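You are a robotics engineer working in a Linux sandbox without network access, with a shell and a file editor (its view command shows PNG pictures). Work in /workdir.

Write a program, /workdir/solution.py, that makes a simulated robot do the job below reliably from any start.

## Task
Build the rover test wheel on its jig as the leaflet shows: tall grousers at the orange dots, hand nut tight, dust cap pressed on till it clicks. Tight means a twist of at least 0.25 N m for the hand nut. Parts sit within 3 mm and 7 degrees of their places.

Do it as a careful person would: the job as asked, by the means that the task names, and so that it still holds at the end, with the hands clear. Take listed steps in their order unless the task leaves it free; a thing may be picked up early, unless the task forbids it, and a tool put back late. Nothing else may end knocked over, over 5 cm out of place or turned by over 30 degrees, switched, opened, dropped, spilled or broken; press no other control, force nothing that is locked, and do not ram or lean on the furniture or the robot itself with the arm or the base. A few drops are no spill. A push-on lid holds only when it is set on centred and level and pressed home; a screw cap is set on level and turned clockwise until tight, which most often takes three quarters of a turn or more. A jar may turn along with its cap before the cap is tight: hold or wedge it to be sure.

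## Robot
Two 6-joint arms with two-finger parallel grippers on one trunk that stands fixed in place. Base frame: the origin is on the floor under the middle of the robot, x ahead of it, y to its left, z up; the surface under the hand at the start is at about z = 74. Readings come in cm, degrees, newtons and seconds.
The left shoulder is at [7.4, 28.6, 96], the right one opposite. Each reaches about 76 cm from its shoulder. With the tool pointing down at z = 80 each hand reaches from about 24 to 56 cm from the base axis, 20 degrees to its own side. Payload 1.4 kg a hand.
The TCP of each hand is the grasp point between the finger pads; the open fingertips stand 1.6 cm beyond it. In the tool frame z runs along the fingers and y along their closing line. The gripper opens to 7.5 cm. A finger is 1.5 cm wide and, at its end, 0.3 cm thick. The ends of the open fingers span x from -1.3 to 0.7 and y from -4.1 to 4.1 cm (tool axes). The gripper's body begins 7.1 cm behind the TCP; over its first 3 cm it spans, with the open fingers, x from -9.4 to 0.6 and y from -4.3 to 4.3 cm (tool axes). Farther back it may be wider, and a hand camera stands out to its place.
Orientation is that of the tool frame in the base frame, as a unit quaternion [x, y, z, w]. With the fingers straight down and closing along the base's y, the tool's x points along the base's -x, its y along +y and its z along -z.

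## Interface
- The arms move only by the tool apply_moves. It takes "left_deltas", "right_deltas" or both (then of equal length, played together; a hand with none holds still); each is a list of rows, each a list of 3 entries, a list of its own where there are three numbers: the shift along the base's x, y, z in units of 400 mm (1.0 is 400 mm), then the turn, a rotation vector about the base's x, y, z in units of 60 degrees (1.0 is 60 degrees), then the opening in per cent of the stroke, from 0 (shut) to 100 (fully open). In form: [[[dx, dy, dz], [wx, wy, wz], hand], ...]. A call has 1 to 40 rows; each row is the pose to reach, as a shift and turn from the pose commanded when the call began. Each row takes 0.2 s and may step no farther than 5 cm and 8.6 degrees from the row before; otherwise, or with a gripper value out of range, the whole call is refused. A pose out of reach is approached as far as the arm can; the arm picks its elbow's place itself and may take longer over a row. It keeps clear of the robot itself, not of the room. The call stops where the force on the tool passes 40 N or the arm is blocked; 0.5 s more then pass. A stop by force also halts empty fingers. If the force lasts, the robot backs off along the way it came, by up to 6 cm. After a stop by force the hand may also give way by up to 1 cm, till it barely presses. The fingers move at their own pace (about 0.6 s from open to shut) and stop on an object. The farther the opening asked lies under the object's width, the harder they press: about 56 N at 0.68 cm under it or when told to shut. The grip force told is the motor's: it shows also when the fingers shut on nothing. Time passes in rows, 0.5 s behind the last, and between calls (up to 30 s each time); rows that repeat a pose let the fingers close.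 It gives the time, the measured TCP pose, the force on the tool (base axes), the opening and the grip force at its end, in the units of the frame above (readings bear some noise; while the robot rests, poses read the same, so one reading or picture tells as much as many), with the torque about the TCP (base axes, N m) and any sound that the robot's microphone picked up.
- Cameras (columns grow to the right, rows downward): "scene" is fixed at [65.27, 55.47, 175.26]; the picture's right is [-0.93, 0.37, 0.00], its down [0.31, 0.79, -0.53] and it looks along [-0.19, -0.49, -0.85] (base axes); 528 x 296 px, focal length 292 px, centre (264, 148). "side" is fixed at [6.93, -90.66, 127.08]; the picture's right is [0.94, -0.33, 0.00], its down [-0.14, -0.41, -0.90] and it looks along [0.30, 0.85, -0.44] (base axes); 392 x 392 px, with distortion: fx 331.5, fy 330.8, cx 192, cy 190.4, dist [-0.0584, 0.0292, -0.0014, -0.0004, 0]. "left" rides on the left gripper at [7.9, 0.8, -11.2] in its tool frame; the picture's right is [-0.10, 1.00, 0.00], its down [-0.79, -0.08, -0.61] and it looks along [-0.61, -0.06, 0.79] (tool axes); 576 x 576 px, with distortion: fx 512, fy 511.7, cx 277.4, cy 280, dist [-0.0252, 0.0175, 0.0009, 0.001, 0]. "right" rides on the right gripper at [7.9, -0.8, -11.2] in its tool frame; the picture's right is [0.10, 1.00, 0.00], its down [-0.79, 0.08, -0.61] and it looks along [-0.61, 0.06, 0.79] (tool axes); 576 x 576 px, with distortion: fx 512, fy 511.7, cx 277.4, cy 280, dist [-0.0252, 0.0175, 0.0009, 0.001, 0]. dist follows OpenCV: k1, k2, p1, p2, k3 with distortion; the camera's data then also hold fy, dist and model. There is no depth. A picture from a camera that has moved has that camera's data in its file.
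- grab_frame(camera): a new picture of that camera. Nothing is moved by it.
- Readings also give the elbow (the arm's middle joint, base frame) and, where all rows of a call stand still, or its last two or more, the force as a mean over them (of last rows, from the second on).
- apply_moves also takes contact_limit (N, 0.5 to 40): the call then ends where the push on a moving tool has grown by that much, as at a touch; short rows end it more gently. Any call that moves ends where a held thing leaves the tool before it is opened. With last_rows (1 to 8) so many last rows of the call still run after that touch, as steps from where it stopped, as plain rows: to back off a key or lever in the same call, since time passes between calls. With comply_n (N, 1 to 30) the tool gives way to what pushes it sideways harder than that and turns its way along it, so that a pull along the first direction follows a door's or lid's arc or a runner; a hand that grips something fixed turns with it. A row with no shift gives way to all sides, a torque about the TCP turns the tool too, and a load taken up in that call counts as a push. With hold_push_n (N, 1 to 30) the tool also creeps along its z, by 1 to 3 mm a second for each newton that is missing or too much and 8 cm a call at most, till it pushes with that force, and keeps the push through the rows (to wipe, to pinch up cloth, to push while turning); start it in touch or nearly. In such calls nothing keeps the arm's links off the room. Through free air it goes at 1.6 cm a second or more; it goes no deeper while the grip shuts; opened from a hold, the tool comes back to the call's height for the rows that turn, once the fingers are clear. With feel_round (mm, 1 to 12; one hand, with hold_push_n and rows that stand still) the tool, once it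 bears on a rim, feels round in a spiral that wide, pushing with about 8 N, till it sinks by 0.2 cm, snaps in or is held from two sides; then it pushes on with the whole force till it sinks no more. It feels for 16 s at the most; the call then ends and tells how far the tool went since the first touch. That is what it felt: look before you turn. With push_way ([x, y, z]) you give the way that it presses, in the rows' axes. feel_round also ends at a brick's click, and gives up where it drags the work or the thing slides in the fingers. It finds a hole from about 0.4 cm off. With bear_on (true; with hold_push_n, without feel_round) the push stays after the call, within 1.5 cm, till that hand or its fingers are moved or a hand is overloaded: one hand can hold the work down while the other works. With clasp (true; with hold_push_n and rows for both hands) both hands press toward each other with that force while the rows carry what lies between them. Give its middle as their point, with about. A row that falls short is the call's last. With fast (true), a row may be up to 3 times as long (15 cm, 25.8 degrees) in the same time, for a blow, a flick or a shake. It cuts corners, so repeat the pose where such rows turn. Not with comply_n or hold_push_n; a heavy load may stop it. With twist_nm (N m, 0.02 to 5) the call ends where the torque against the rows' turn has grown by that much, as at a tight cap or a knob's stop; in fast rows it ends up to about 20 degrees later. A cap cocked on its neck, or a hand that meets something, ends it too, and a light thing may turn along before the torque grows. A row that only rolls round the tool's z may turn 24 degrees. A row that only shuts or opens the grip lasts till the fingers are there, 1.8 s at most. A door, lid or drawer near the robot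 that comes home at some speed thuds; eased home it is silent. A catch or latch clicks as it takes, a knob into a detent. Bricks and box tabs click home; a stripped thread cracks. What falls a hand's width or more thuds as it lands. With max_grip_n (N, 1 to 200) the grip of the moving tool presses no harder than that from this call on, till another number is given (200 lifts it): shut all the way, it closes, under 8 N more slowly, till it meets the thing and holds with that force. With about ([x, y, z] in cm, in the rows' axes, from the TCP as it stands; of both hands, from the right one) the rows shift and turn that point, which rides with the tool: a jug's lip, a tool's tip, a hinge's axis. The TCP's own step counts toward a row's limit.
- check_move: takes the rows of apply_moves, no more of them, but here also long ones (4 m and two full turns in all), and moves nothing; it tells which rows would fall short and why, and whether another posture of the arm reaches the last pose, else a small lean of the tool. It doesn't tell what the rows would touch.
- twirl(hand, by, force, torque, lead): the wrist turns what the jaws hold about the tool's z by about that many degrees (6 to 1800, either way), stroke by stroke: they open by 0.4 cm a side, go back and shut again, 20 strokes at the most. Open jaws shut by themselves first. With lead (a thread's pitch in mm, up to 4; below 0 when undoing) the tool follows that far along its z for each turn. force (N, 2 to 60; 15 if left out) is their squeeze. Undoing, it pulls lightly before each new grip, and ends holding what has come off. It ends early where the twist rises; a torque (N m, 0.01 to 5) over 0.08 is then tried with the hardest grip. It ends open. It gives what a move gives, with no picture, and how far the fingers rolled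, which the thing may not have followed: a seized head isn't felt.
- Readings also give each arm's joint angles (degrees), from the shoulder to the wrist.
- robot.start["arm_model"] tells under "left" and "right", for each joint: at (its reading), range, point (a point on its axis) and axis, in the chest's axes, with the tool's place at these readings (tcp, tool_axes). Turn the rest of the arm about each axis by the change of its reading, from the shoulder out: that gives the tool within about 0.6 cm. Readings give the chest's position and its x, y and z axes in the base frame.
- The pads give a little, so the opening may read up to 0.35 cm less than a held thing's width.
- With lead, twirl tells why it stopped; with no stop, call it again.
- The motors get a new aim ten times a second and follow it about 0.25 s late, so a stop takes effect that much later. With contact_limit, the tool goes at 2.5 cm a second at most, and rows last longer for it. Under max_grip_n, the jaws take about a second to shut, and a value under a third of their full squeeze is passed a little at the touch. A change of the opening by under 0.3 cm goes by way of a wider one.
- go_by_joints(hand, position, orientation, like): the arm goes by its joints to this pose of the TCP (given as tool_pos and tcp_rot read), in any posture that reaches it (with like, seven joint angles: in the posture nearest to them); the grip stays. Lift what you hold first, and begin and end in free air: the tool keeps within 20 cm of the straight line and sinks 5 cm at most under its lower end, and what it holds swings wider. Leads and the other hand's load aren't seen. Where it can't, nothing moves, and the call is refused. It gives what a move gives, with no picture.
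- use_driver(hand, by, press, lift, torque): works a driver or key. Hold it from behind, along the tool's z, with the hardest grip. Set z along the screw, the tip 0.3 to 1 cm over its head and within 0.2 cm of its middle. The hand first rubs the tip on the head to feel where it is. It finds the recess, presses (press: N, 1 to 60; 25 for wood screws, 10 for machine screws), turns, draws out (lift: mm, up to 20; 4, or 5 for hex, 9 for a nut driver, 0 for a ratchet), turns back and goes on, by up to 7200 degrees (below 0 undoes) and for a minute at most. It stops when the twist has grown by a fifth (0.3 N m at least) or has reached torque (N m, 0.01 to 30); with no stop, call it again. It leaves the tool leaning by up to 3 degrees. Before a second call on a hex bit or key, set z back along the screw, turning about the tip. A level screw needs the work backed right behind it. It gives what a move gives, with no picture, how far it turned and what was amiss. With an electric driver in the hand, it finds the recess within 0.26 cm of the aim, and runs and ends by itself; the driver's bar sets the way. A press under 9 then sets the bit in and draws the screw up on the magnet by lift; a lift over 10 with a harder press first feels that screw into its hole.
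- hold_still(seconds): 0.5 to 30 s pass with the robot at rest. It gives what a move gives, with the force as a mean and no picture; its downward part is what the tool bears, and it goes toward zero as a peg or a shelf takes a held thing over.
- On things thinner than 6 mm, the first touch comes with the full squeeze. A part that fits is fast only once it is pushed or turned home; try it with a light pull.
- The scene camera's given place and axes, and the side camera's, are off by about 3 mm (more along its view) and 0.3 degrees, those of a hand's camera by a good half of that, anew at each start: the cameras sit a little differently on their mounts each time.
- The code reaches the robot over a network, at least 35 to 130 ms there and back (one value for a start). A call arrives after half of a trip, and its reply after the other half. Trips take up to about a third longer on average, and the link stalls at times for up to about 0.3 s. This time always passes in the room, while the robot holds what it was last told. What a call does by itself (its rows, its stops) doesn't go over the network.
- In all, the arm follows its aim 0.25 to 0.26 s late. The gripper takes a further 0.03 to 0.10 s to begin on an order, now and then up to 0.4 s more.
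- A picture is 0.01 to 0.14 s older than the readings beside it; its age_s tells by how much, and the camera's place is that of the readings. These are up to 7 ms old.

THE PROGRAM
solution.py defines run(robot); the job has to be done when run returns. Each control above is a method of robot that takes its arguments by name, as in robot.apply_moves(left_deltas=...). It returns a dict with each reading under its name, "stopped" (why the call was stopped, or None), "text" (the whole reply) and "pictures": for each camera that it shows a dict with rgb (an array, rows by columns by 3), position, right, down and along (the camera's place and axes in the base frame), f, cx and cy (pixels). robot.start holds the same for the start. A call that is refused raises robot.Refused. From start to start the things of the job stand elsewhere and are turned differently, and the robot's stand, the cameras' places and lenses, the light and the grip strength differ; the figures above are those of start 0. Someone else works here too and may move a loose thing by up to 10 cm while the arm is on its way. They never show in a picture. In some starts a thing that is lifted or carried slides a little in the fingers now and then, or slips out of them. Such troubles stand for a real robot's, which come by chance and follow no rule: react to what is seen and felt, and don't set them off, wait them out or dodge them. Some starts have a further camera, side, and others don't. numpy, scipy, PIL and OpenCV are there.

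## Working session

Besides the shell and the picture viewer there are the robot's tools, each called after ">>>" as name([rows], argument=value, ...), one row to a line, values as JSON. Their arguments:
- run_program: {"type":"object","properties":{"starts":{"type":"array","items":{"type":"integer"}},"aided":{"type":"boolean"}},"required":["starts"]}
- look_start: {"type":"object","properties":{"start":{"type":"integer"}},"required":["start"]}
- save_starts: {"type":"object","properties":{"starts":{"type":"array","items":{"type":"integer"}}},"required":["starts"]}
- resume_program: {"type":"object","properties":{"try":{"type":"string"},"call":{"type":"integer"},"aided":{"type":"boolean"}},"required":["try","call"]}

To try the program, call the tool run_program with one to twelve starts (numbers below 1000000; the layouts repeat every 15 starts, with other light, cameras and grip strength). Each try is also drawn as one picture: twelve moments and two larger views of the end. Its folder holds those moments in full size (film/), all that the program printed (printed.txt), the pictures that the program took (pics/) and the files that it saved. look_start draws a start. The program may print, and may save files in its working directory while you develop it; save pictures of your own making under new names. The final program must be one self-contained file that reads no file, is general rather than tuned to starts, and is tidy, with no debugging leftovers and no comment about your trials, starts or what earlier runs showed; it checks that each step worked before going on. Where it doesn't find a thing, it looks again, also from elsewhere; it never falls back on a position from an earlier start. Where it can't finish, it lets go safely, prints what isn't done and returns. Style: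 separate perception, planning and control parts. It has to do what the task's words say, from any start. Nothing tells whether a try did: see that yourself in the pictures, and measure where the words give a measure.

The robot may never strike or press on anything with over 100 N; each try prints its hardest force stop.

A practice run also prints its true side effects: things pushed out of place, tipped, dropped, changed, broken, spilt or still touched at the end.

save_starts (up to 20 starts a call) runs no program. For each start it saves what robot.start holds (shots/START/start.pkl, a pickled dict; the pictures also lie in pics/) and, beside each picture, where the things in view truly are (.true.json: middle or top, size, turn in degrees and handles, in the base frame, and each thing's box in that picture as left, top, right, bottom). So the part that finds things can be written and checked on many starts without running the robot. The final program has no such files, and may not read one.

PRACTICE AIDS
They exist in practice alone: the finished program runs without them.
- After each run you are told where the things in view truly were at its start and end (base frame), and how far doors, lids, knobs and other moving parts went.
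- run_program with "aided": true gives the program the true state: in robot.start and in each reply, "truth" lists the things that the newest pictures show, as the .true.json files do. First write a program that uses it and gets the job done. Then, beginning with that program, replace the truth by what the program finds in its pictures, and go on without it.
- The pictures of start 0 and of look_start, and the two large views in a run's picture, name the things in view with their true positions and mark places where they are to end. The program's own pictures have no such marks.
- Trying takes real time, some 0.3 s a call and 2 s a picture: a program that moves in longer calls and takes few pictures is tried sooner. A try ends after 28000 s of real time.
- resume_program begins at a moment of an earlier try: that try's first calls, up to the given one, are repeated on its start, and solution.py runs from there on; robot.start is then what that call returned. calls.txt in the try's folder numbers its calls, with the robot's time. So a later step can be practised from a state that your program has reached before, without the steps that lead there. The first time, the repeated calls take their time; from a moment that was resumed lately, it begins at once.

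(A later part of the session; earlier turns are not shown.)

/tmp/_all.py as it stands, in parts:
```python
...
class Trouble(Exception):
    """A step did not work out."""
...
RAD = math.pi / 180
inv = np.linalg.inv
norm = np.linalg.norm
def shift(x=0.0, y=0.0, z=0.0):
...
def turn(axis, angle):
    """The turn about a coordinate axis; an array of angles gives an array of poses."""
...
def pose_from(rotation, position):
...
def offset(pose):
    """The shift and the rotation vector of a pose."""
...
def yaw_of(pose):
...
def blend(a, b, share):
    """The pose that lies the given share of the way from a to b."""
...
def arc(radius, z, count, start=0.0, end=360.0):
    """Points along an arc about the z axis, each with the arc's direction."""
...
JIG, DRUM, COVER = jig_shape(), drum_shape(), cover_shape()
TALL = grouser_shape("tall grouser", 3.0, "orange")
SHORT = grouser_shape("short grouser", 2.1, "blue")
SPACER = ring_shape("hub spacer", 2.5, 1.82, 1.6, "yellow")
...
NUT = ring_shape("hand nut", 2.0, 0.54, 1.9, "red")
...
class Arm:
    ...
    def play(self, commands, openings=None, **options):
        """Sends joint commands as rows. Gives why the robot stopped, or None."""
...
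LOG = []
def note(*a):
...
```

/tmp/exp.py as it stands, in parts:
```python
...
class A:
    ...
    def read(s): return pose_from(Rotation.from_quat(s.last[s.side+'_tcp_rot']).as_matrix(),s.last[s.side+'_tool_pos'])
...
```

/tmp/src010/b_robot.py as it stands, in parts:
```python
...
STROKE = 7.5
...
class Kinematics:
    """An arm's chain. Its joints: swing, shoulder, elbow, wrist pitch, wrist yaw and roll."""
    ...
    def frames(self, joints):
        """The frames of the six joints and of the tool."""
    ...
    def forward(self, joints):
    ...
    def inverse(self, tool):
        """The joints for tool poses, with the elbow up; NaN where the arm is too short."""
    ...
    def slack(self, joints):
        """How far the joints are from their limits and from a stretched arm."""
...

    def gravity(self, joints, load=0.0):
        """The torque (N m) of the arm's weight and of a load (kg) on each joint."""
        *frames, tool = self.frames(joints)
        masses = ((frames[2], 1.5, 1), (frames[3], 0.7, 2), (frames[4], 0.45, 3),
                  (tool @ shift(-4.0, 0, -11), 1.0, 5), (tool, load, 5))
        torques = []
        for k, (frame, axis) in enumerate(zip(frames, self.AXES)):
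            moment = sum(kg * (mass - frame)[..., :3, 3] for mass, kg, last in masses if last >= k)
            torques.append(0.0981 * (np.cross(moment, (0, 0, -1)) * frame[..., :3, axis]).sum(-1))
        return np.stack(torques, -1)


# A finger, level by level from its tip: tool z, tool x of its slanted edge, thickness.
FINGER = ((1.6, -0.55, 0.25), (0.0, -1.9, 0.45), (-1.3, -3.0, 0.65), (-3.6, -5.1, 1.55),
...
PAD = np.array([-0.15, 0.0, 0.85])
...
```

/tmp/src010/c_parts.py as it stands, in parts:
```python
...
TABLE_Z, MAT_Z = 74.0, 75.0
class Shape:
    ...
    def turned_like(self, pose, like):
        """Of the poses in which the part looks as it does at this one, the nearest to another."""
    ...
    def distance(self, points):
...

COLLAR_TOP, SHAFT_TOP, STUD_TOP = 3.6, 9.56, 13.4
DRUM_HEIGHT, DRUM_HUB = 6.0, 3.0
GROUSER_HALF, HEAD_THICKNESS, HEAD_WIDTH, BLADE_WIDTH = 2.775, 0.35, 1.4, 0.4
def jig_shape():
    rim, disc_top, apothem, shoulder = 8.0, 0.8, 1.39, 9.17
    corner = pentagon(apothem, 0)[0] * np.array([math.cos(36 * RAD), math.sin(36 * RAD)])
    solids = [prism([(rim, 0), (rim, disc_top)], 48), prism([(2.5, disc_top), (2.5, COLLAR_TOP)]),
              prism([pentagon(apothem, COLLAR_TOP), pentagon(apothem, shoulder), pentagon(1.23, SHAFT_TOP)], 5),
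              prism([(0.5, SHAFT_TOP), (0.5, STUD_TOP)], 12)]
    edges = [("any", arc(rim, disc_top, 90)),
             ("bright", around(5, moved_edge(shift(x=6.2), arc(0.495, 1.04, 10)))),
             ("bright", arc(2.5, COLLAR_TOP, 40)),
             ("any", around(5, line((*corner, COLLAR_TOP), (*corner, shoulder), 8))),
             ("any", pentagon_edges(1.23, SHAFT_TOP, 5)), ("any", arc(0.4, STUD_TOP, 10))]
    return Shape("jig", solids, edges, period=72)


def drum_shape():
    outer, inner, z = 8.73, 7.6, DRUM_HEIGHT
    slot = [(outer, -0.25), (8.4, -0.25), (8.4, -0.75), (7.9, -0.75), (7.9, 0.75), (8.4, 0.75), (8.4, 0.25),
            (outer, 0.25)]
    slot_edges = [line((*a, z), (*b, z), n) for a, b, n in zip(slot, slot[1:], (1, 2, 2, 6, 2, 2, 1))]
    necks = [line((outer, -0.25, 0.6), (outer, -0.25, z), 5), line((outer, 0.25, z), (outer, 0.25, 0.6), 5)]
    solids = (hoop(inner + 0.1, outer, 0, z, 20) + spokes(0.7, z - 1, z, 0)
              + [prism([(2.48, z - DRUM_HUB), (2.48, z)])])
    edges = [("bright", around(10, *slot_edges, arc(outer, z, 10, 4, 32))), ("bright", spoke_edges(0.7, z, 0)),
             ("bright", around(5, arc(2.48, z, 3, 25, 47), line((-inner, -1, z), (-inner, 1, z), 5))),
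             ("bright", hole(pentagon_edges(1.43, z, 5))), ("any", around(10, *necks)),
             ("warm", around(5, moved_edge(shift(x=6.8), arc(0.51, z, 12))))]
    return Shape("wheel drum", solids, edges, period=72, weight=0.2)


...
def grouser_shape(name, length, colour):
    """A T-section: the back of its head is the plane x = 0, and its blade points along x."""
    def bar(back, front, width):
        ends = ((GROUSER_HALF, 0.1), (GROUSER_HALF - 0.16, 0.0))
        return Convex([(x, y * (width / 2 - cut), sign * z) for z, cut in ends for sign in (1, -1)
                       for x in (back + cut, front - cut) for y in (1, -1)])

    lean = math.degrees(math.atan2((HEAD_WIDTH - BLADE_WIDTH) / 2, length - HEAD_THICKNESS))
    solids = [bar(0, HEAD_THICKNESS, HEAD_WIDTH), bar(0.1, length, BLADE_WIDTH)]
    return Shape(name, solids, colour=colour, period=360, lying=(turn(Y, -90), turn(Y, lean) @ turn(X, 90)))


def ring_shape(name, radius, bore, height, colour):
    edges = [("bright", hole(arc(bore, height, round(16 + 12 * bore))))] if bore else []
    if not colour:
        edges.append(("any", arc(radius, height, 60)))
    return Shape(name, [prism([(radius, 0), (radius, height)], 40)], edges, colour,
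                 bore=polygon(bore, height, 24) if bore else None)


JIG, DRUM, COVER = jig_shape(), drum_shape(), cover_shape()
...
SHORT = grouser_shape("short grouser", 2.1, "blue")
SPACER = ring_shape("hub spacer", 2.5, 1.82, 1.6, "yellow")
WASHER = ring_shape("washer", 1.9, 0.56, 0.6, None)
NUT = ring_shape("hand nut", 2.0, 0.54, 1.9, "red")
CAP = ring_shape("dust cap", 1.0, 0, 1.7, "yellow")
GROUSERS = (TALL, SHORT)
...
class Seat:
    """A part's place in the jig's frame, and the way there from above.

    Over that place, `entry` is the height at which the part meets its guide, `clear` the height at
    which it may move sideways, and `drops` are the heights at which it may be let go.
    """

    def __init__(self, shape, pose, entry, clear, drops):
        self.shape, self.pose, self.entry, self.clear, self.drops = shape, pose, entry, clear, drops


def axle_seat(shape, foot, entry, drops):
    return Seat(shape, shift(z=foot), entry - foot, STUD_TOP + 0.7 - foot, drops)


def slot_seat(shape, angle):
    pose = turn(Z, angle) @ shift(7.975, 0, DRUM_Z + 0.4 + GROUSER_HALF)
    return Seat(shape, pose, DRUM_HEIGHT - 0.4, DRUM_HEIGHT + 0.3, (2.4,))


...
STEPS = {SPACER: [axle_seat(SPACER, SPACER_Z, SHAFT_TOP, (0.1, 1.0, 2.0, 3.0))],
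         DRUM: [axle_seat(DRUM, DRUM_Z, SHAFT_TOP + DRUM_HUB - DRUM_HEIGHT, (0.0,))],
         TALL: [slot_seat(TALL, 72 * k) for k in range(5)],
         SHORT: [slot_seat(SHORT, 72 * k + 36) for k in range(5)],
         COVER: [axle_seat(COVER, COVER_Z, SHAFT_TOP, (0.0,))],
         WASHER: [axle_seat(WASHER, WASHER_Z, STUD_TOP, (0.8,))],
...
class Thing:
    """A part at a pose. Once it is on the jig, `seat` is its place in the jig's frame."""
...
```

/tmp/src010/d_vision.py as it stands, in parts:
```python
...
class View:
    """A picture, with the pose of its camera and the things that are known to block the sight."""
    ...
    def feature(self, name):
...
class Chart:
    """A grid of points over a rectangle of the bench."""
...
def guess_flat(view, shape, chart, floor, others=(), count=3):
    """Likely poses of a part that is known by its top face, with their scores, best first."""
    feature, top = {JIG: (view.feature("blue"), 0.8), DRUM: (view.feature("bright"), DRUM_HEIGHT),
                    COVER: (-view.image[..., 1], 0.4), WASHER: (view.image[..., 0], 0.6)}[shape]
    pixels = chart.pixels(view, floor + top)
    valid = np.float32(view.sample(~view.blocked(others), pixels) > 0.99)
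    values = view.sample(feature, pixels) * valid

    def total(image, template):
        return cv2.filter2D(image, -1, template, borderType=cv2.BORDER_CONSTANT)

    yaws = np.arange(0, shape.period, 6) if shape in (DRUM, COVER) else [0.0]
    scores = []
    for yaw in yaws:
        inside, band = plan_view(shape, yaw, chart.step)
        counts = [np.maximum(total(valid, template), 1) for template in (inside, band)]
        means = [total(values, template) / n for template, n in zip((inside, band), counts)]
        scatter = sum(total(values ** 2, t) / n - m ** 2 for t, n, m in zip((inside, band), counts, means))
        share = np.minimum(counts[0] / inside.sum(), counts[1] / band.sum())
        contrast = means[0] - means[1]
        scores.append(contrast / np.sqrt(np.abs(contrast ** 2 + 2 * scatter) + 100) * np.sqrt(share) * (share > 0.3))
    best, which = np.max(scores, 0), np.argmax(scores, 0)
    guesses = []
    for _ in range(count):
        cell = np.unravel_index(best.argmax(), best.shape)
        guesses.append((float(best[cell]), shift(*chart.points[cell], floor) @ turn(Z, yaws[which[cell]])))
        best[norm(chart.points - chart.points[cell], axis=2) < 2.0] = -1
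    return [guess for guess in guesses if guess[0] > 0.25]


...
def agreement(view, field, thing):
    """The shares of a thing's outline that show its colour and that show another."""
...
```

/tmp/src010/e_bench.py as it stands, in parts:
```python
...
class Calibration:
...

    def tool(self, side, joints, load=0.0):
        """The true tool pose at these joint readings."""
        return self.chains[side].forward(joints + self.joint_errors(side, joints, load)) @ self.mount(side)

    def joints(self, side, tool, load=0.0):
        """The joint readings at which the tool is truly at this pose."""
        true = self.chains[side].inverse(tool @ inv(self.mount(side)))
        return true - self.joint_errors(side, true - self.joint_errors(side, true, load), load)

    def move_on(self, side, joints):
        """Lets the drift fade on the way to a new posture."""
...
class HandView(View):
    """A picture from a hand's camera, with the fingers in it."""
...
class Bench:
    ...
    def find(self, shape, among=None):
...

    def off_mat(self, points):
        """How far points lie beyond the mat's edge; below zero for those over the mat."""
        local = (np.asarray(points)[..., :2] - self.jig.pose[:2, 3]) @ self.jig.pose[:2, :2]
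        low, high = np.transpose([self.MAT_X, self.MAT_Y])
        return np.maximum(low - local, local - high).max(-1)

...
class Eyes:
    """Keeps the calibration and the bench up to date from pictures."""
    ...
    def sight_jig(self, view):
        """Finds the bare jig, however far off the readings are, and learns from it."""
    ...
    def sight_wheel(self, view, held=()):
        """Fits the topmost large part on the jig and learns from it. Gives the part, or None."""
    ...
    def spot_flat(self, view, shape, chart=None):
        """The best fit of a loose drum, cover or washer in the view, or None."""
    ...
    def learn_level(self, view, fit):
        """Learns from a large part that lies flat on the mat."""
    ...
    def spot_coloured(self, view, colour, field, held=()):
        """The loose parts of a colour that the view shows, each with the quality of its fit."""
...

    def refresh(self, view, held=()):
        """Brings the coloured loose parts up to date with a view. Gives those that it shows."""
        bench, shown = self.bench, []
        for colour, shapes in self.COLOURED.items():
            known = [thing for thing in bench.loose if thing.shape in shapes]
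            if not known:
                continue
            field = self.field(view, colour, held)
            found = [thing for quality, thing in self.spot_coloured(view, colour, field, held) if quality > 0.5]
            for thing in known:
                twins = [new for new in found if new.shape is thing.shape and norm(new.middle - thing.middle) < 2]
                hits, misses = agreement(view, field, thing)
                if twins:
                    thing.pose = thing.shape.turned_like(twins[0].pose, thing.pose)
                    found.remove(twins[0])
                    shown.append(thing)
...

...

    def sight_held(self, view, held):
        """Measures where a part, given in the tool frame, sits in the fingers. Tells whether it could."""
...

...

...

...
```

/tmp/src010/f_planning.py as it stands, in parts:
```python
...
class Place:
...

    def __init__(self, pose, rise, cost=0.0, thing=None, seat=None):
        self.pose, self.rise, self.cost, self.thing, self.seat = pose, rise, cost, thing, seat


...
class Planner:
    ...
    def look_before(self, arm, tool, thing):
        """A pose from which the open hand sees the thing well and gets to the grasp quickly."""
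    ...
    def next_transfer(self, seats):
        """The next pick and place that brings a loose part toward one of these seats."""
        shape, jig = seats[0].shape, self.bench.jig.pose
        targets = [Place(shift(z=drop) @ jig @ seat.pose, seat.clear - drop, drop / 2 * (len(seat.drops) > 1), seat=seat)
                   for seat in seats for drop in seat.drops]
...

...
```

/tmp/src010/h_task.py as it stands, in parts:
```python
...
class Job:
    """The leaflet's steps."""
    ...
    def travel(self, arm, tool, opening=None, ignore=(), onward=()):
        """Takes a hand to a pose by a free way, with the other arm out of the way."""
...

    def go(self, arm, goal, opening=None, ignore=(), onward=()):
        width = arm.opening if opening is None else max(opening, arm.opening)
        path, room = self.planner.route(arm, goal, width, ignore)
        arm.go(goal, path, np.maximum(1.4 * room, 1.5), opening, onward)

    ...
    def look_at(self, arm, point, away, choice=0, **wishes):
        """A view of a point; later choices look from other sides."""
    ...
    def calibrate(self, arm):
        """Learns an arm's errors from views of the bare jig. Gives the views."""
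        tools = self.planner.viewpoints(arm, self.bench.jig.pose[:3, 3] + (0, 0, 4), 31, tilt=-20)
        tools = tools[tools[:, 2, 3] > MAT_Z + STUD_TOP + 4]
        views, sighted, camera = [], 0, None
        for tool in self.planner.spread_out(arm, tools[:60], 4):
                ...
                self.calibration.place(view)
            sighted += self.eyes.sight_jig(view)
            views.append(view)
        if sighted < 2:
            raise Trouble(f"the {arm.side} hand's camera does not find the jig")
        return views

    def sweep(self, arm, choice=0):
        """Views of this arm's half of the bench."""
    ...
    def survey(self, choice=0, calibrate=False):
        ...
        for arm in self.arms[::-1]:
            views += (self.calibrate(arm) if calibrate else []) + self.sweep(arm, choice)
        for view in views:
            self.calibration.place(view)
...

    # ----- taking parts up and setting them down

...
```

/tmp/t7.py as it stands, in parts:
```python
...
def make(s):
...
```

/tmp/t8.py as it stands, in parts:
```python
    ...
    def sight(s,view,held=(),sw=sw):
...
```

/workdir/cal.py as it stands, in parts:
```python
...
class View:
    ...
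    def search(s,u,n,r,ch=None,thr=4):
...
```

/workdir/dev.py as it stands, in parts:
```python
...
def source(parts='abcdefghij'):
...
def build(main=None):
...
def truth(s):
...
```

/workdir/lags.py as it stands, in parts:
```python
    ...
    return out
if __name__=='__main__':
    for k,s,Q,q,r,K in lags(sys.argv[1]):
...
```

```bash
cd /workdir && python -c "
import dev
seen=set()
for t in dev.truth(0):
    if t['name'] not in seen: seen.add(t['name']); print(t['name'],t['size'],t['foot_top_z'])
" && python - <<'E'
p='/workdir/src/c_parts.py'; s=open(p).read()
s=s.replace("COLLAR_TOP, SHAFT_TOP, STUD_TOP = 3.6, 9.56, 13.4","DISC_TOP, COLLAR_TOP, SHAFT_TOP, STUD_TOP = 1.2, 4.0, 9.96, 13.8")
s=s.replace("rim, disc_top, apothem, shoulder = 8.0, 0.8, 1.39, 9.17","rim, apothem, shoulder = 8.0, 1.39, SHAFT_TOP - 0.39").replace("disc_top","DISC_TOP").replace("arc(0.495, 1.04, 10)","arc(0.495, DISC_TOP + 0.24, 10)")
s=s.replace("period=72, weight=0.2)","period=72, weight=0.43)")
s=s.replace("def ring_shape(name, radius, bore, height, colour):","def ring_shape(name, radius, bore, height, colour, weight):")
s=s.replace("edges, colour,\n                 bore=","edges, colour, weight=weight,\n                 bore=")
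s=s.replace('1.82, 1.6, "yellow")','1.82, 1.6, "yellow", 0.05)').replace('0.56, 0.6, None)','0.56, 0.6, None, 0.03)').replace('0.54, 1.9, "red")','0.54, 1.9, "red", 0.03)').replace('0, 1.7, "yellow")','0, 1.7, "yellow", 0.005)')
s=s.replace("colour=colour, period=360, lying=(turn(Y, -90), turn(Y, lean) @ turn(X, 90)))","colour=colour, period=360, weight=0.01,\n                 lying=(turn(Y, -90), turn(Y, lean) @ turn(X, 90)))")
open(p,'w').write(s)
p='/workdir/src/d_vision.py'; s=open(p).read()
s=s.replace('(view.feature("blue"), 0.8)','(view.feature("blue"), DISC_TOP)')
open(p,'w').write(s)
p='/workdir/src/b_robot.py'; s=open(p).read()
a=s.index("    def gravity(self"); b=s.index("# A finger, level by level")
s=s[:a]+'''    def torques(self, joints, point, force):
        """The torque (N m) on each joint of a force (N) that acts at a point of the tool frame."""
        *frames, tool = self.frames(joints)
        return moments(frames, tool @ shift(*point), force)

    def gravity(self, joints, load):
        """The torque on each joint of the arm's weight and of a load, given as its place and weight."""
        *frames, tool = self.frames(joints)
        weights = ((frames[2], 14.7, 1), (frames[3], 6.9, 2), (frames[4], 4.4, 3),
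                   (tool @ shift(-4.0, 0, -11), 9.8, 5), (tool @ shift(*load[0]), load[1], 5))
        return sum(moments(frames, place, (0, 0, -weight)) * (np.arange(6) <= last) for place, weight, last in weights)


def moments(frames, place, force):
    return np.stack([(np.cross((place - frame)[..., :3, 3], force) * frame[..., :3, axis]).sum(-1)
                     for frame, axis in zip(frames, Kinematics.AXES)], -1) / 100


'''+s[b:]
open(p,'w').write(s)
p='/workdir/src/e_bench.py'; s=open(p).read()
s=s.replace("def tool(self, side, joints, load=0.0):","def tool(self, side, joints, load):").replace("def joints(self, side, tool, load=0.0):","def joints(self, side, tool, load):")
open(p,'w').write(s)
E
cat > src/g_control.py <<'E'


# ======================================================================================
# Control
# ======================================================================================

class Link:
    """The connection to the robot, with its latest readings."""

    def __init__(self, robot):
        self.robot, self.readings = robot, dict(robot.start)

    def call(self, name, **arguments):
        try:
            reply = getattr(self.robot, name)(**arguments)
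        except self.robot.Refused as refusal:
            raise Trouble(f"the robot refused: {refusal}") from refusal
        self.readings.update(reply)
        return reply

    def picture(self, camera):
        return self.call("grab_frame", camera=camera)["pictures"][camera]


class Arm:
    """Moves one arm to true poses, in spite of its reading errors, its friction and its softness.

    Each joint is a spring between its command and its place. The command leads the joint by the
    friction, on the side toward which it moves, and by the sag under the load. A move ends with a
    run-up in which every joint turns the same way as in the descent that may follow.
    """

    COMPLIANCE = np.array([0.72, 0.72, 0.72, 5.7, 5.7, 5.7])
    FRICTION = np.array([0.15, 0.38, 0.25, 0.25, 0.3, 0.17])
    RUN_UP, RUN_UP_HEIGHT = np.array([0.55, 0.3, 0.0, 0.0, 0.5, 0.5]), 0.6
    EASING = (0.0, 0.0, 0.2, 0.45, 0.68, 0.86, 0.96, 1.0)
    ROW_LENGTH, ROW_TURN, MOST_ROWS = 4.2, 7.5, 40

    def __init__(self, link, side, calibration):
        self.link, self.side, self.calibration = link, side, calibration
        self.chain = calibration.chains[side]
        self.command, self.aim, self.ways = self.joints, self.joints, np.zeros(6)
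        self.camera = inv(self.pose_as_read) @ View(link.readings["pictures"][side]).pose
        self.asked_opening, self.held, self.bearing = STROKE, None, False

    def reading(self, name):
        return self.link.readings[f"{self.side}_{name}"]

    @property
    def pose_as_read(self):
        return pose_from(Rotation.from_quat(self.reading("tcp_rot")).as_matrix(), self.reading("tool_pos"))

    @property
    def joints(self):
        return self.chain.inverse(self.pose_as_read)

    @property
    def opening(self):
        return float(self.reading("grip_width"))

    @property
    def load(self):
        """Where, in the tool frame, the hand bears a weight, and that weight."""
        return (self.held.middle, 9.81 * self.held.shape.weight) if self.held and self.bearing else (PAD, 0.0)

    @property
    def tool(self):
        return self.tool_at(self.joints)

    def tool_at(self, joints):
        return self.calibration.tool(self.side, joints, self.load)

    def joints_for(self, tool):
        return self.calibration.joints(self.side, tool, self.load)

    def reachable(self, tools):
        joints = self.joints_for(np.asarray(tools))
        if self.chain.slack(joints).min() < 0.5:
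            raise Trouble(f"a pose is out of the {self.side} arm's reach")
        return joints

    def look(self):
        """A picture from the hand's camera, placed as well as is known."""
        view = HandView(self.link.picture(self.side), self.side, self.joints, self.camera, self.opening, self.load)
        self.calibration.move_on(self.side, view.joints)
        self.calibration.place(view)
        return view

    # ----- rows

    def efforts(self, path, lengths, turn_limit):
        """How many rows each step of a path of joints takes."""
        poses = self.chain.forward(path)
        steps = inv(poses[:-1]) @ poses[1:]
        turns = Rotation.from_matrix(steps[:, :3, :3]).magnitude() / RAD
        return np.maximum(norm(steps[:, :3, 3], axis=1) / lengths, turns / turn_limit)

    def timed(self, path, lengths):
        """Rows along a path of joints, no longer than the lengths given for its points."""
        lengths = np.broadcast_to(np.minimum(lengths, self.ROW_LENGTH), len(path))[1:]
        efforts = np.maximum(self.efforts(path, lengths, np.minimum(self.ROW_TURN, 3 * lengths)),
                             np.abs(np.diff(path, axis=0)).max(1) / 10)
        total = np.append(0, np.cumsum(efforts + 1e-9))
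        marks = np.linspace(0, total[-1], 1 + math.ceil(total[-1]))[1:]
        return list(np.transpose([np.interp(marks, total, column) for column in path.T]))

    def straight(self, start, end, step):
        """Rows along a straight line of the tool, the last step shorter."""
        way = max(distance(start, end), norm(offset(inv(start) @ end)[3:]) / 6)
        count = max(1, math.ceil(way / step))
        shares = [(k + 1) / count for k in range(count - 1)] + ([1 - 0.3 / count] if way > 0.8 else []) + [1.0]
        return list(self.reachable([blend(start, end, share) for share in shares]))

    def lead(self, joints):
        point, weight = self.load
        return self.ways * self.FRICTION + self.COMPLIANCE * self.chain.torques(joints, point, (0, 0, weight))

    def send(self, commands, opening=None, **options):
        """Sends joint commands as rows. Gives why the robot stopped, or None."""
        path = np.vstack([self.command, commands])
        counts = np.ceil(self.efforts(path, 4.8, 8.3) + 1e-9).astype(int)
        commands = np.vstack([np.linspace(a, b, count + 1)[1:] for a, b, count in zip(path, path[1:], counts)])
        self.asked_opening = self.asked_opening if opening is None else float(np.clip(opening, 0, STROKE))
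        for first in range(0, len(commands), self.MOST_ROWS):
            some = commands[first:first + self.MOST_ROWS]
            start, poses = self.chain.forward(self.command), self.chain.forward(some)
            turns = Rotation.from_matrix(poses[:, :3, :3] @ start[:3, :3].T).as_rotvec(degrees=True)
            rows = [[((pose - start)[:3, 3] / 40).tolist(), (spin / 60).tolist(), 100 * self.asked_opening / STROKE]
                    for pose, spin in zip(poses, turns)]
            reply = self.link.call("apply_moves", **{f"{self.side}_deltas": rows}, **options)
            self.command = some[-1]
            stopped = reply["stopped"] or ("out of reach" if "out of reach" in reply["text"] else None)
            if stopped:
                self.command, self.aim = self.joints, self.joints
                return stopped
        return None

    def follow(self, rows, opening=None, trust=1.0, **options):
        """Takes the joints through the rows. In free air, what is missed at the end is trusted to last."""
        commands = []
        for row in rows:
            self.ways = np.where(np.abs(row - self.aim) > 0.03, np.sign(row - self.aim), self.ways)
            self.aim = row
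            commands.append(row + self.lead(row))
        stopped = self.send(commands, opening, **options)
        if stopped:
            raise Trouble(f"the {self.side} arm was stopped: {stopped}")
        self.command = self.command + trust * (self.joints - self.aim)

    # ----- moves

    def go(self, goal, path=None, lengths=2.0, opening=None, onward=(), trust=1.0):
        """Goes along the path, if one is given, to the goal joints, and on through the onward ones."""
        down = self.chain.inverse(shift(z=-0.2) @ self.chain.forward(goal)) - goal
        start = goal - down * self.RUN_UP_HEIGHT / 0.2 - np.where(down < -0.002, -1, 1) * self.RUN_UP
        path = np.linspace(self.joints, goal, 5) if path is None else path
        rows = self.timed(path + (start - goal) * np.linspace(0, 1, len(path))[:, None] ** 3, lengths)
        rows += [start + share * (goal - start) for share in self.EASING[2 * bool(len(onward)):]]
        self.follow(rows + list(onward), opening, trust)

    def slide(self, tool, step, trust=0.0):
        """Moves the aim straight to a tool pose, whatever the tool meets."""
        self.follow(self.straight(self.tool_at(self.aim), tool, step), trust=trust)

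    def lift(self, height, opening=None):
        """Goes straight up, as far as the arm reaches."""
        tool = self.tool
        joints = self.joints_for(np.array([shift(z=z) @ tool for z in np.linspace(0, height, 8)]))
        joints = joints[np.cumprod(self.chain.slack(joints) > 1) > 0]
        if len(joints) > 1:
            self.follow(self.timed(joints, np.linspace(0.6, 3.0, len(joints))), opening, trust=0.5)

    def set_opening(self, opening):
        self.send([self.command], opening)

    def set_bearing(self, bearing):
        """Takes the held part's weight over, or hands it over, with the tool where it is."""
        self.bearing = bearing
        self.follow([self.joints] * 2, trust=0.0)
E
python - <<'E'
p='/workdir/src/h_task.py'; s=open(p).read()
a=s.index("    # ----- taking parts up")
s=s[:a]+'''    def search(self, shape, place):
        """Looks for the parts of a shape that are missing, first round a place and then everywhere."""
        def missing():
            return len(self.bench.find(shape)) < self.wanted[shape]

        arm = min(self.arms, key=lambda arm: norm(arm.chain.base[:2, 3] - place[:2]))
        for choice in range(2):
            view = missing() and self.look_at(arm, (*place[:2], MAT_Z), 36, choice, tilt=5)
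            if view:
                self.eyes.sight_kind(view, shape)
        for choice in range(3):
            if missing() and (choice == 0 or not self.bench.find(shape)):
                self.survey(choice)

    # ----- taking parts up and setting them down

    def pick(self, move):
        """Takes up the part of a transfer where it is seen to lie."""
        arm, thing, grip = move.arm, move.source.thing, move.grip
        planned = thing.pose
        self.travel(arm, self.planner.look_before(arm, planned @ move.taken, thing), STROKE)
        if thing not in self.eyes.sight_kind(arm.look(), thing.shape, thing.middle):
            self.bench.forget(thing)
            raise Trouble(f"the {thing.shape.name} is not where it was")
        change = offset(inv(planned) @ thing.pose)
        note("pick", arm.side, thing.shape.name, thing.middle, "change", change, "cost", move.cost)
        if norm(change[:3]) > 2.5 or norm(change[3:]) > 15:
            raise Trouble(f"the {thing.shape.name} has moved")
        grasp = thing.pose @ move.taken
        hover = shift(z=move.source.rise) @ grasp
        descent = arm.straight(hover, shift(z=-grip.press) @ grasp, 1.2)
        self.go(arm, arm.reachable(hover), grip.opening, [thing], descent, trust=0.0)
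        miss = (inv(arm.tool) @ grasp @ shift(*PAD))[:3, 3] - PAD
        arm.set_opening(0.0)
        note(" miss", miss, "width", arm.opening, grip.width)
        self.bench.forget(thing)
        if abs(arm.opening - grip.width + 0.1) > 0.45:
            arm.set_opening(grip.opening)
            arm.lift(move.source.rise)
            raise Trouble(f"the fingers missed the {thing.shape.name}")
        arm.held, arm.bearing = Thing(thing.shape, shift(miss[X], 0, miss[Z]) @ inv(grip.pose)), True
        arm.lift(move.source.rise)

    def release(self, arm, grip, rise, resting=True):
        """Lets the held part go and draws the hand up. Gives the part."""
        thing = Thing(arm.held.shape, arm.tool @ arm.held.pose)
        if resting:
            arm.set_bearing(False)
        arm.set_opening(grip.opening)
        arm.held = None
        arm.lift(rise)
        return thing

    def set_down(self, move):
        """Sets the held part down on the mat."""
        arm, grip = move.arm, move.grip
        goal = move.target.pose @ move.put @ inv(grip.pose)
        self.travel(arm, shift(z=move.target.rise) @ goal @ inv(arm.held.pose))
        self.eyes.sight_held(arm.look(), arm.held)
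        hover, rest = (shift(z=z) @ goal @ inv(arm.held.pose) for z in (1.5, -0.25))
        arm.go(arm.reachable(hover), onward=arm.straight(hover, rest, 0.6), trust=0.0)
        self.bench.loose.append(self.release(arm, grip, 4.0))

    # ----- putting parts on the jig

    def align(self, arm, seat, twin):
        """Brings the held part over its seat, by sight. Gives the pose of the seated part."""
        goal = self.bench.seat_pose(seat) @ twin
        self.travel(arm, shift(z=seat.clear) @ goal @ inv(arm.held.pose))
        for count in range(5):
            if count < 2:
                view = arm.look()
                before = arm.held.pose
                fit = self.eyes.sight_held(view, arm.held)
                anchor = self.eyes.sight_wheel(view, [Thing(seat.shape, view.tool @ arm.held.pose)])
                goal = self.bench.seat_pose(seat) @ twin
                note(" look", fit and (round(fit.support, 2), fit.count), offset(inv(before) @ arm.held.pose), anchor and anchor.shape.name)
            hover = shift(z=seat.clear) @ goal
            error = offset(inv(hover) @ arm.tool @ arm.held.pose)
            note("  err", error, "q", arm.joints - arm.aim)
            if norm(error[:2]) < seat.play and norm(error[3:]) < 1.5:
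                break
            arm.go(arm.reachable(hover @ inv(arm.held.pose)), trust=0.6)
        return goal

    def lower(self, arm, goal, height, step, trust=0.0):
        """Lowers the held part to a height over the goal. Gives how far above that it stays."""
        wanted = shift(z=height) @ goal
        arm.slide(wanted @ inv(arm.held.pose), step, trust)
        note(" lower", height, offset(inv(wanted) @ arm.tool @ arm.held.pose), arm.reading("ft_force"))
        return (arm.tool @ arm.held.pose - wanted)[Z, 3]

    def insert(self, move):
        """Threads the held part on to its guide. Gives the pose of the seated part."""
        arm, seat = move.arm, move.target.seat
        twin = move.put @ inv(move.grip.pose)
        for _ in range(3):
            goal = self.align(arm, seat, twin)
            if seat.clear > seat.entry + 2:
                self.lower(arm, goal, seat.entry + 0.8, 1.2, trust=0.7)
            if self.lower(arm, goal, max(seat.entry - 1.1, 0), 0.4) < 0.55:
                return goal
            arm.lift(seat.clear - seat.entry + 0.3)
        raise Trouble(f"the {seat.shape.name} does not go in")

    def mount(self, move):
        arm, seat = move.arm, move.target.seat
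        drop = move.target.drop
        goal = self.insert(move)
        self.lower(arm, goal, drop or -0.4, 0.9)
        self.release(arm, move.grip, min(seat.clear - drop, 7.0), resting=not drop)
        self.bench.mounted.append(Thing(seat.shape, self.bench.jig.pose @ seat.pose, seat.pose))
        self.empty[seat.shape].remove(seat)

    def install(self, shape):
        failures, place = 0, self.bench.jig.middle
        while self.empty[shape]:
            try:
                self.search(shape, place)
                move = self.planner.next_transfer(self.empty[shape])
                place = move.source.thing.middle
                self.pick(move)
                if move.target.seat:
                    self.mount(move)
                else:
                    self.set_down(move)
            except Trouble as trouble:
                note("TROUBLE", trouble)
                failures += 1
                if failures > 3 or any(arm.held for arm in self.arms):
                    raise


def run(robot):
    job = Job(robot)
    job.survey(calibrate=True)
    for shape in STEPS:
        job.install(shape)
'''
s=s.replace("def go(self, arm, goal, opening=None, ignore=(), onward=()):","def go(self, arm, goal, opening=None, ignore=(), onward=(), trust=1.0):").replace("np.maximum(1.4 * room, 1.5), opening, onward)","np.maximum(1.4 * room, 1.5), opening, onward, trust)")
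s=s.replace('''            views += (self.calibrate(arm) if calibrate else []) + self.sweep(arm, choice)
''','''            if calibrate:
                self.calibrate(arm)
            views += self.sweep(arm, choice)
''')
s=s.replace('''views of the bare jig. Gives the views."""''','''views of the bare jig."""''').replace("views, sighted, camera = [], 0, None","sighted, camera = 0, None").replace('''            sighted += self.eyes.sight_jig(view)
            views.append(view)
''','''            sighted += self.eyes.sight_jig(view)
''').replace('''does not find the jig")
        return views
''','''does not find the jig")
''')
open(p,'w').write(s)

p='/workdir/src/c_parts.py'; s=open(p).read()
s=s.replace('''    which it may move sideways, and `drops` are the heights at which it may be let go.
    """

    def __init__(self, shape, pose, entry, clear, drops):
        self.shape, self.pose, self.entry, self.clear, self.drops = shape, pose, entry, clear, drops


def axle_seat(shape, foot, entry, drops):
    return Seat(shape, shift(z=foot), entry - foot, STUD_TOP + 0.7 - foot, drops)
''','''    which it may move sideways, and `drops` are the heights at which it may be let go. `play` is how
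    far off it may be aimed.
    """

    def __init__(self, shape, pose, entry, clear, drops, play):
        self.shape, self.pose, self.play = shape, pose, play
        self.entry, self.clear, self.drops = entry, clear, drops


def axle_seat(shape, foot, entry, drops):
    return Seat(shape, shift(z=foot), entry - foot, STUD_TOP + 0.7 - foot, drops, 0.08 if entry == STUD_TOP else 0.2)
''').replace("DRUM_HEIGHT + 0.3, (2.4,))","DRUM_HEIGHT + 0.3, (2.4,), 0.08)")
open(p,'w').write(s)

p='/workdir/src/f_planning.py'; s=open(p).read()
s=s.replace('''    def __init__(self, pose, rise, cost=0.0, thing=None, seat=None):
        self.pose, self.rise, self.cost, self.thing, self.seat = pose, rise, cost, thing, seat
''','''    def __init__(self, pose, rise, thing=None, seat=None, drop=0.0):
        self.pose, self.rise, self.thing, self.seat, self.drop = pose, rise, thing, seat, drop
        self.cost = (drop - seat.drops[0]) / 2 if seat else 0.0
''').replace("seat.clear - drop, drop / 2 * (len(seat.drops) > 1), seat=seat)","seat.clear - drop, seat=seat, drop=drop)")
open(p,'w').write(s)

p='/workdir/src/e_bench.py'; s=open(p).read()
s=s.replace('''    def off_mat(self, points):''','''    def forget(self, thing):
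        self.loose = [other for other in self.loose if other is not thing]

    def seat_pose(self, seat):
        """Where a seat is; a grouser's goes with the drum, which has some play."""
        if seat.shape not in GROUSERS:
            return self.jig.pose @ seat.pose
        drum = self.find(DRUM, self.mounted)[0]
        mouth = drum.pose @ inv(drum.seat) @ shift(z=GROUSER_HALF) @ seat.pose
        return shift(*mouth[:3, 3]) @ turn(Z, yaw_of(mouth)) @ shift(z=-GROUSER_HALF)

    def off_mat(self, points):''')
a=s.index("    def refresh(self"); b=s.index("    def sight_held(")
s=s[:a]+'''    def refresh(self, view, colour):
        """Brings the loose parts of a colour up to date with a view. Gives those that it shows."""
        bench, shown = self.bench, []
        field = self.field(view, colour)
        found = [thing for quality, thing in self.spot_coloured(view, colour, field) if quality > 0.5]
        for thing in [thing for thing in bench.loose if thing.shape.colour == colour]:
            twins = [new for new in found if new.shape is thing.shape and norm(new.middle - thing.middle) < 2]
            hits, misses = agreement(view, field, thing)
            if twins:
                thing.pose = thing.shape.turned_like(twins[0].pose, thing.pose)
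                found.remove(twins[0])
                shown.append(thing)
            elif misses > 0.25 and misses > 4 * hits:
                bench.forget(thing)
        bench.loose += found
        return shown + found

    def sight_kind(self, view, shape, near=None):
        """Brings the loose parts of a shape up to date. Gives those that the view shows."""
        if shape.colour:
            return self.refresh(view, shape.colour)
        chart = None if near is None else Chart(near[X] + np.array([-24, 24]), near[Y] + np.array([-24, 24]))
        fit = self.spot_flat(view, shape, chart)
        if fit is None:
            return []
        if shape is not WASHER:
            self.learn_level(view, fit)
        if not self.bench.find(shape):
            self.bench.loose.append(Thing(shape, fit.pose))
        thing = self.bench.find(shape)[0]
        thing.pose = shape.turned_like(fit.pose, thing.pose)
        return [thing]

'''+s[b:]
open(p,'w').write(s)
E
cat > /tmp/t10.py <<'E'
import sys
sys.argv=['x']; exec(open('/tmp/t7.py').read().split("if __name__")[0])
ECHO=False; note=lambda *a:None
Eyes.sight_kind=lambda s,v,shape,near=None: s.bench.find(shape)
Eyes.sight_held=lambda *a:None; Eyes.sight_wheel=lambda *a:None
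so=Arm.set_opening
W=[0]
def set_opening(s,o): so(s,o or W[0])
Arm.set_opening=set_opening
pk=Job.pick
def pick(s,m): W[0]=m.grip.width; pk(s,m)
Job.pick=pick
for s in (0,1,5):
    job=make(s); t0=time.process_time()
    try:
        for shape in STEPS: job.install(shape)
    except Trouble as e: print(shape.name,e)
    print(s,job.link.robot.t,time.process_time()-t0)
E
python /tmp/t10.py; rm -f notes.txt
```

```text
hub spacer [5.0, 5.0, 1.6] [75.0, 76.6]
wheel drum [18.0, 17.4, 6.0] [75.0, 81.0]
tall grouser [3.0, 1.4, 5.6] [75.0, 80.5]
short grouser [2.1, 1.4, 5.6] [75.0, 80.5]
wheel cover [18.0, 18.0, 1.6] [75.0, 76.6]
thick washer [3.8, 3.8, 0.6] [76.0, 76.6]
hand nut [4.0, 4.0, 1.9] [75.0, 76.9]
dust cap [2.0, 2.0, 1.7] [75.0, 76.7]
0 389.2 15.605603803
1 406.6000000000002 15.012327669999998
5 389.60000000000014 15.468414479000003
```

```bash
cd /workdir && cat > /tmp/m.py <<'E'
def main(robot):
    job=Job(robot); job.survey(calibrate=True)
    if abs(job.bench.jig.pose[1,3]+1.6)<2.5:
        for shape in (SPACER,DRUM,TALL,SHORT): job.install(shape)
        job.look_at(job.arms[0], job.bench.jig.pose[:3,3]+(0,0,8), 26)
    else:
        for shape in (SPACER,DRUM,COVER,WASHER): job.install(shape)
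        move=job.planner.next_transfer(job.empty[NUT]); job.pick(move)
        goal=job.align(move.arm,move.target.seat,move.put@inv(move.grip.pose))
        job.goal=goal; job.move=move
        pickle.dump(len(LOG),open('n.pkl','wb'))
E
python -c "import dev; dev.build('/tmp/m.py')"
```

```text
(no output)
```

>>> run_program(starts=[0,2,4,6])

```text
start 0: the program ran to its end; ended at 333 s after 157 calls; force stops 0; side effects: wheel grouser9 is still touched; picture: runs/011_start0/film.png
truly, at the start (base frame, cm): hub spacer middle [29.5, -0.6, 75.8], turned -131.0 degrees; wheel drum middle [46.6, 38.4, 78.0], turned -111.0 degrees; tall grouser middle [26.5, 8.8, 77.8], turned -94.0 degrees; short grouser middle [32.4, -12.1, 77.8], turned 113.0 degrees; tall grouser middle [35.7, 17.1, 77.8], turned 169.0 degrees; short grouser middle [32.6, -19.2, 77.8], turned -139.0 degrees; tall grouser middle [23.0, 22.8, 76.8], turned 69.0 degrees; short grouser middle [29.7, -22.8, 77.8], turned -180.0 degrees; tall grouser middle [31.6, 25.6, 77.8], turned -67.0 degrees; short grouser middle [24.0, -26.2, 77.8], turned -171.0 degrees; tall grouser middle [32.3, 33.1, 77.8], turned -7.0 degrees; short grouser middle [32.9, -37.7, 77.8], turned -88.0 degrees; wheel cover middle [47.0, -36.3, 75.8], turned -90.0 degrees; thick washer middle [53.0, -20.3, 76.3], turned -90.0 degrees; hand nut middle [41.3, -20.1, 75.9], turned 11.0 degrees; dust cap middle [38.0, 11.7, 75.8], turned 94.0 degrees
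truly, at the end (base frame, cm): hub spacer middle [45.5, -1.7, 79.8], turned -101.0 degrees; wheel drum middle [45.5, -1.8, 80.6], turned -161.0 degrees; tall grouser middle [55.0, -1.6, 80.8], turned 1.0 degrees; short grouser middle [32.4, -12.1, 77.8], turned 113.0 degrees; tall grouser middle [48.5, -10.7, 80.7], turned -71.0 degrees; short grouser middle [32.6, -19.2, 77.8], turned -139.0 degrees; tall grouser middle [37.8, 3.7, 80.7], turned 144.0 degrees; short grouser middle [29.7, -22.8, 77.8], turned -180.0 degrees; tall grouser middle [37.9, -7.5, 80.7], turned -143.0 degrees; short grouser middle [24.0, -26.2, 77.8], turned -171.0 degrees; tall grouser middle [48.2, 7.3, 80.7], turned 75.0 degrees; short grouser middle [52.7, -7.0, 87.1], turned -36.0 degrees; wheel cover middle [47.0, -36.3, 75.8], turned -90.0 degrees; thick washer middle [53.0, -20.3, 76.3], turned -90.0 degrees; hand nut middle [41.3, -20.1, 75.9], turned 11.0 degrees; dust cap middle [38.0, 11.7, 75.8], turned 94.0 degrees
Traceback (most recent call last):
  File "solution.py", line 2030, in run
    try: main(Logged(robot))
         ~~~~^^^^^^^^^^^^^^^
  File "solution.py", line 1997, in main
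    for shape in (SPACER,DRUM,TALL,SHORT): job.install(shape)
                                           ~~~~~~~~~~~^^^^^^^
  File "solution.py", line 1978, in install
    self.mount(move)
    ~~~~~~~~~~^^^^^^
  File "solution.py", line 1963, in mount
    goal = self.insert(move)
  File "solution.py", line 1958, in insert
    raise Trouble(f"the {seat.shape.name} does not go in")
<run_path>.Trouble: the short grouser does not go in

start 2: the program ran to its end; ended at 224 s after 100 calls; force stops 0; side effects: wheel nut is still touched; picture: runs/011_start2/film.png
truly, at the start (base frame, cm): hub spacer middle [62.8, 8.4, 75.8], turned 105.0 degrees; wheel drum middle [54.7, 32.1, 78.0], turned 92.0 degrees; tall grouser middle [41.0, -2.5, 77.8], turned -68.0 degrees; short grouser middle [41.5, -9.8, 77.8], turned 28.0 degrees; tall grouser middle [35.1, 3.9, 77.8], turned 90.0 degrees; short grouser middle [46.9, -24.2, 77.8], turned 25.0 degrees; tall grouser middle [47.0, 10.2, 77.8], turned -31.0 degrees; short grouser middle [43.8, -28.3, 77.8], turned -111.0 degrees; tall grouser middle [47.0, 18.0, 77.8], turned -57.0 degrees; short grouser middle [34.4, -30.4, 77.8], turned -61.0 degrees; tall grouser middle [37.2, 23.9, 77.8], turned 85.0 degrees; short grouser middle [33.8, -38.9, 77.8], turned 163.0 degrees; wheel cover middle [57.5, -46.2, 75.8], turned -24.0 degrees; thick washer middle [63.0, -25.3, 76.3], turned -90.0 degrees; hand nut middle [53.4, -24.0, 75.9], turned 162.0 degrees; dust cap middle [52.2, 16.7, 75.8], turned 107.0 degrees
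truly, at the end (base frame, cm): hub spacer middle [55.5, -6.8, 79.8], turned 60.0 degrees; wheel drum middle [55.5, -6.8, 80.6], turned 54.0 degrees; tall grouser middle [41.0, -2.5, 77.8], turned -68.0 degrees; short grouser middle [41.5, -9.8, 77.8], turned 28.0 degrees; tall grouser middle [35.1, 3.9, 77.8], turned 90.0 degrees; short grouser middle [46.9, -24.2, 77.8], turned 25.0 degrees; tall grouser middle [47.0, 10.2, 77.8], turned -31.0 degrees; short grouser middle [43.8, -28.3, 77.8], turned -111.0 degrees; tall grouser middle [47.0, 18.0, 77.8], turned -57.0 degrees; short grouser middle [34.4, -30.4, 77.8], turned -61.0 degrees; tall grouser middle [37.2, 23.9, 77.8], turned 85.0 degrees; short grouser middle [33.8, -38.9, 77.8], turned 163.0 degrees; wheel cover middle [55.5, -6.8, 84.4], turned 54.0 degrees; thick washer middle [55.4, -6.7, 85.5], turned -61.0 degrees; hand nut middle [54.6, -7.5, 90.7], turned -176.0 degrees; dust cap middle [52.2, 16.7, 75.8], turned 107.0 degrees

start 4: the program ran to its end; ended at 360 s after 169 calls; force stops 0; side effects: wheel grouser1 is still touched; picture: runs/011_start4/film.png
truly, at the start (base frame, cm): hub spacer middle [53.5, 18.9, 75.8], turned 67.0 degrees; wheel drum middle [41.3, 40.9, 78.0], turned 179.0 degrees; tall grouser middle [24.6, 7.4, 77.8], turned -51.0 degrees; short grouser middle [27.7, -5.3, 77.8], turned 20.0 degrees; tall grouser middle [25.9, 14.4, 77.8], turned -48.0 degrees; short grouser middle [25.2, -9.7, 77.8], turned 84.0 degrees; tall grouser middle [33.2, 20.9, 77.8], turned -7.0 degrees; short grouser middle [28.5, -21.6, 77.8], turned -79.0 degrees; tall grouser middle [28.5, 22.5, 77.8], turned -5.0 degrees; short grouser middle [37.5,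 -24.8, 77.8], turned -1.0 degrees; tall grouser middle [29.3, 38.4, 77.8], turned 103.0 degrees; short grouser middle [26.8, -37.5, 77.8], turned 100.0 degrees; wheel cover middle [43.0, -46.2, 75.8], turned -27.0 degrees; thick washer middle [53.0, -20.3, 76.3], turned -90.0 degrees; hand nut middle [38.9, -17.5, 75.9], turned -31.0 degrees; dust cap middle [43.5, 14.0, 75.8], turned -154.0 degrees
truly, at the end (base frame, cm): hub spacer middle [45.5, -1.9, 79.8], turned 53.0 degrees; wheel drum middle [45.5, -1.8, 80.6], turned 125.0 degrees; tall grouser middle [48.3, -10.8, 80.7], turned -73.0 degrees; short grouser middle [52.7, 4.0, 87.4], turned 37.0 degrees; tall grouser middle [37.8, -7.2, 80.7], turned -145.0 degrees; short grouser middle [25.2, -9.7, 77.8], turned 84.0 degrees; tall grouser middle [55.0, -1.9, 80.7], turned -1.0 degrees; short grouser middle [28.5, -21.6, 77.8], turned -79.0 degrees; tall grouser middle [37.9, 3.9, 80.7], turned 143.0 degrees; short grouser middle [37.5, -24.8, 77.8], turned -1.0 degrees; tall grouser middle [48.5, 7.2, 80.7], turned 71.0 degrees; short grouser middle [26.8, -37.5, 77.8], turned 100.0 degrees; wheel cover middle [43.0, -46.2, 75.8], turned -27.0 degrees; thick washer middle [53.0, -20.3, 76.3], turned -90.0 degrees; hand nut middle [38.9, -17.5, 75.9], turned -31.0 degrees; dust cap middle [43.5, 14.0, 75.8], turned -154.0 degrees
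Traceback (most recent call last):
  File "solution.py", line 2030, in run
    try: main(Logged(robot))
         ~~~~^^^^^^^^^^^^^^^
  File "solution.py", line 1997, in main
    for shape in (SPACER,DRUM,TALL,SHORT): job.install(shape)
                                           ~~~~~~~~~~~^^^^^^^
  File "solution.py", line 1978, in install
    self.mount(move)
    ~~~~~~~~~~^^^^^^
  File "solution.py", line 1963, in mount
    goal = self.insert(move)
  File "solution.py", line 1958, in insert
    raise Trouble(f"the {seat.shape.name} does not go in")
<run_path>.Trouble: the short grouser does not go in

start 6: the program ran to its end; ended at 235 s after 107 calls; force stops 0; side effects: wheel nut is still touched; picture: runs/011_start6/film.png
truly, at the start (base frame, cm): hub spacer middle [30.1, 40.7, 75.8], turned 11.0 degrees; wheel drum middle [47.0, 37.7, 78.0], turned -90.0 degrees; tall grouser middle [27.7, 11.7, 77.8], turned -1.0 degrees; short grouser middle [31.0, -4.4, 77.8], turned 8.0 degrees; tall grouser middle [35.4, 22.1, 77.8], turned 31.0 degrees; short grouser middle [29.2, -10.8, 77.8], turned -12.0 degrees; tall grouser middle [24.6, 24.2, 77.8], turned -113.0 degrees; short grouser middle [38.3, -17.8, 77.8], turned 114.0 degrees; tall grouser middle [34.8, 33.1, 77.8], turned -140.0 degrees; short grouser middle [34.7, -23.7, 77.8], turned -115.0 degrees; tall grouser middle [29.2, 35.2, 77.8], turned -180.0 degrees; short grouser middle [29.8, -26.6, 77.8], turned -134.0 degrees; wheel cover middle [45.2, -40.2, 75.8], turned -37.0 degrees; thick washer middle [53.0, -15.3, 76.3], turned -90.0 degrees; hand nut middle [46.4, -19.5, 75.9], turned 143.0 degrees; dust cap middle [41.1, 18.0, 75.8], turned 179.0 degrees
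truly, at the end (base frame, cm): hub spacer middle [45.6, 3.2, 79.8], turned 7.0 degrees; wheel drum middle [45.5, 3.2, 80.6], turned -162.0 degrees; tall grouser middle [27.7, 11.7, 77.8], turned -1.0 degrees; short grouser middle [31.0, -4.4, 77.8], turned 8.0 degrees; tall grouser middle [35.4, 22.1, 77.8], turned 31.0 degrees; short grouser middle [29.2, -10.8, 77.8], turned -12.0 degrees; tall grouser middle [24.6, 24.2, 77.8], turned -113.0 degrees; short grouser middle [38.3, -17.8, 77.8], turned 114.0 degrees; tall grouser middle [34.8, 33.1, 77.8], turned -140.0 degrees; short grouser middle [34.7, -23.7, 77.8], turned -115.0 degrees; tall grouser middle [29.2, 35.2, 77.8], turned -180.0 degrees; short grouser middle [29.8, -26.6, 77.8], turned -134.0 degrees; wheel cover middle [45.5, 3.3, 84.4], turned -18.0 degrees; thick washer middle [45.4, 3.2, 85.5], turned -75.0 degrees; hand nut middle [44.8, 2.5, 90.3], turned 179.0 degrees; dust cap middle [41.1, 18.0, 75.8], turned 179.0 degrees
```

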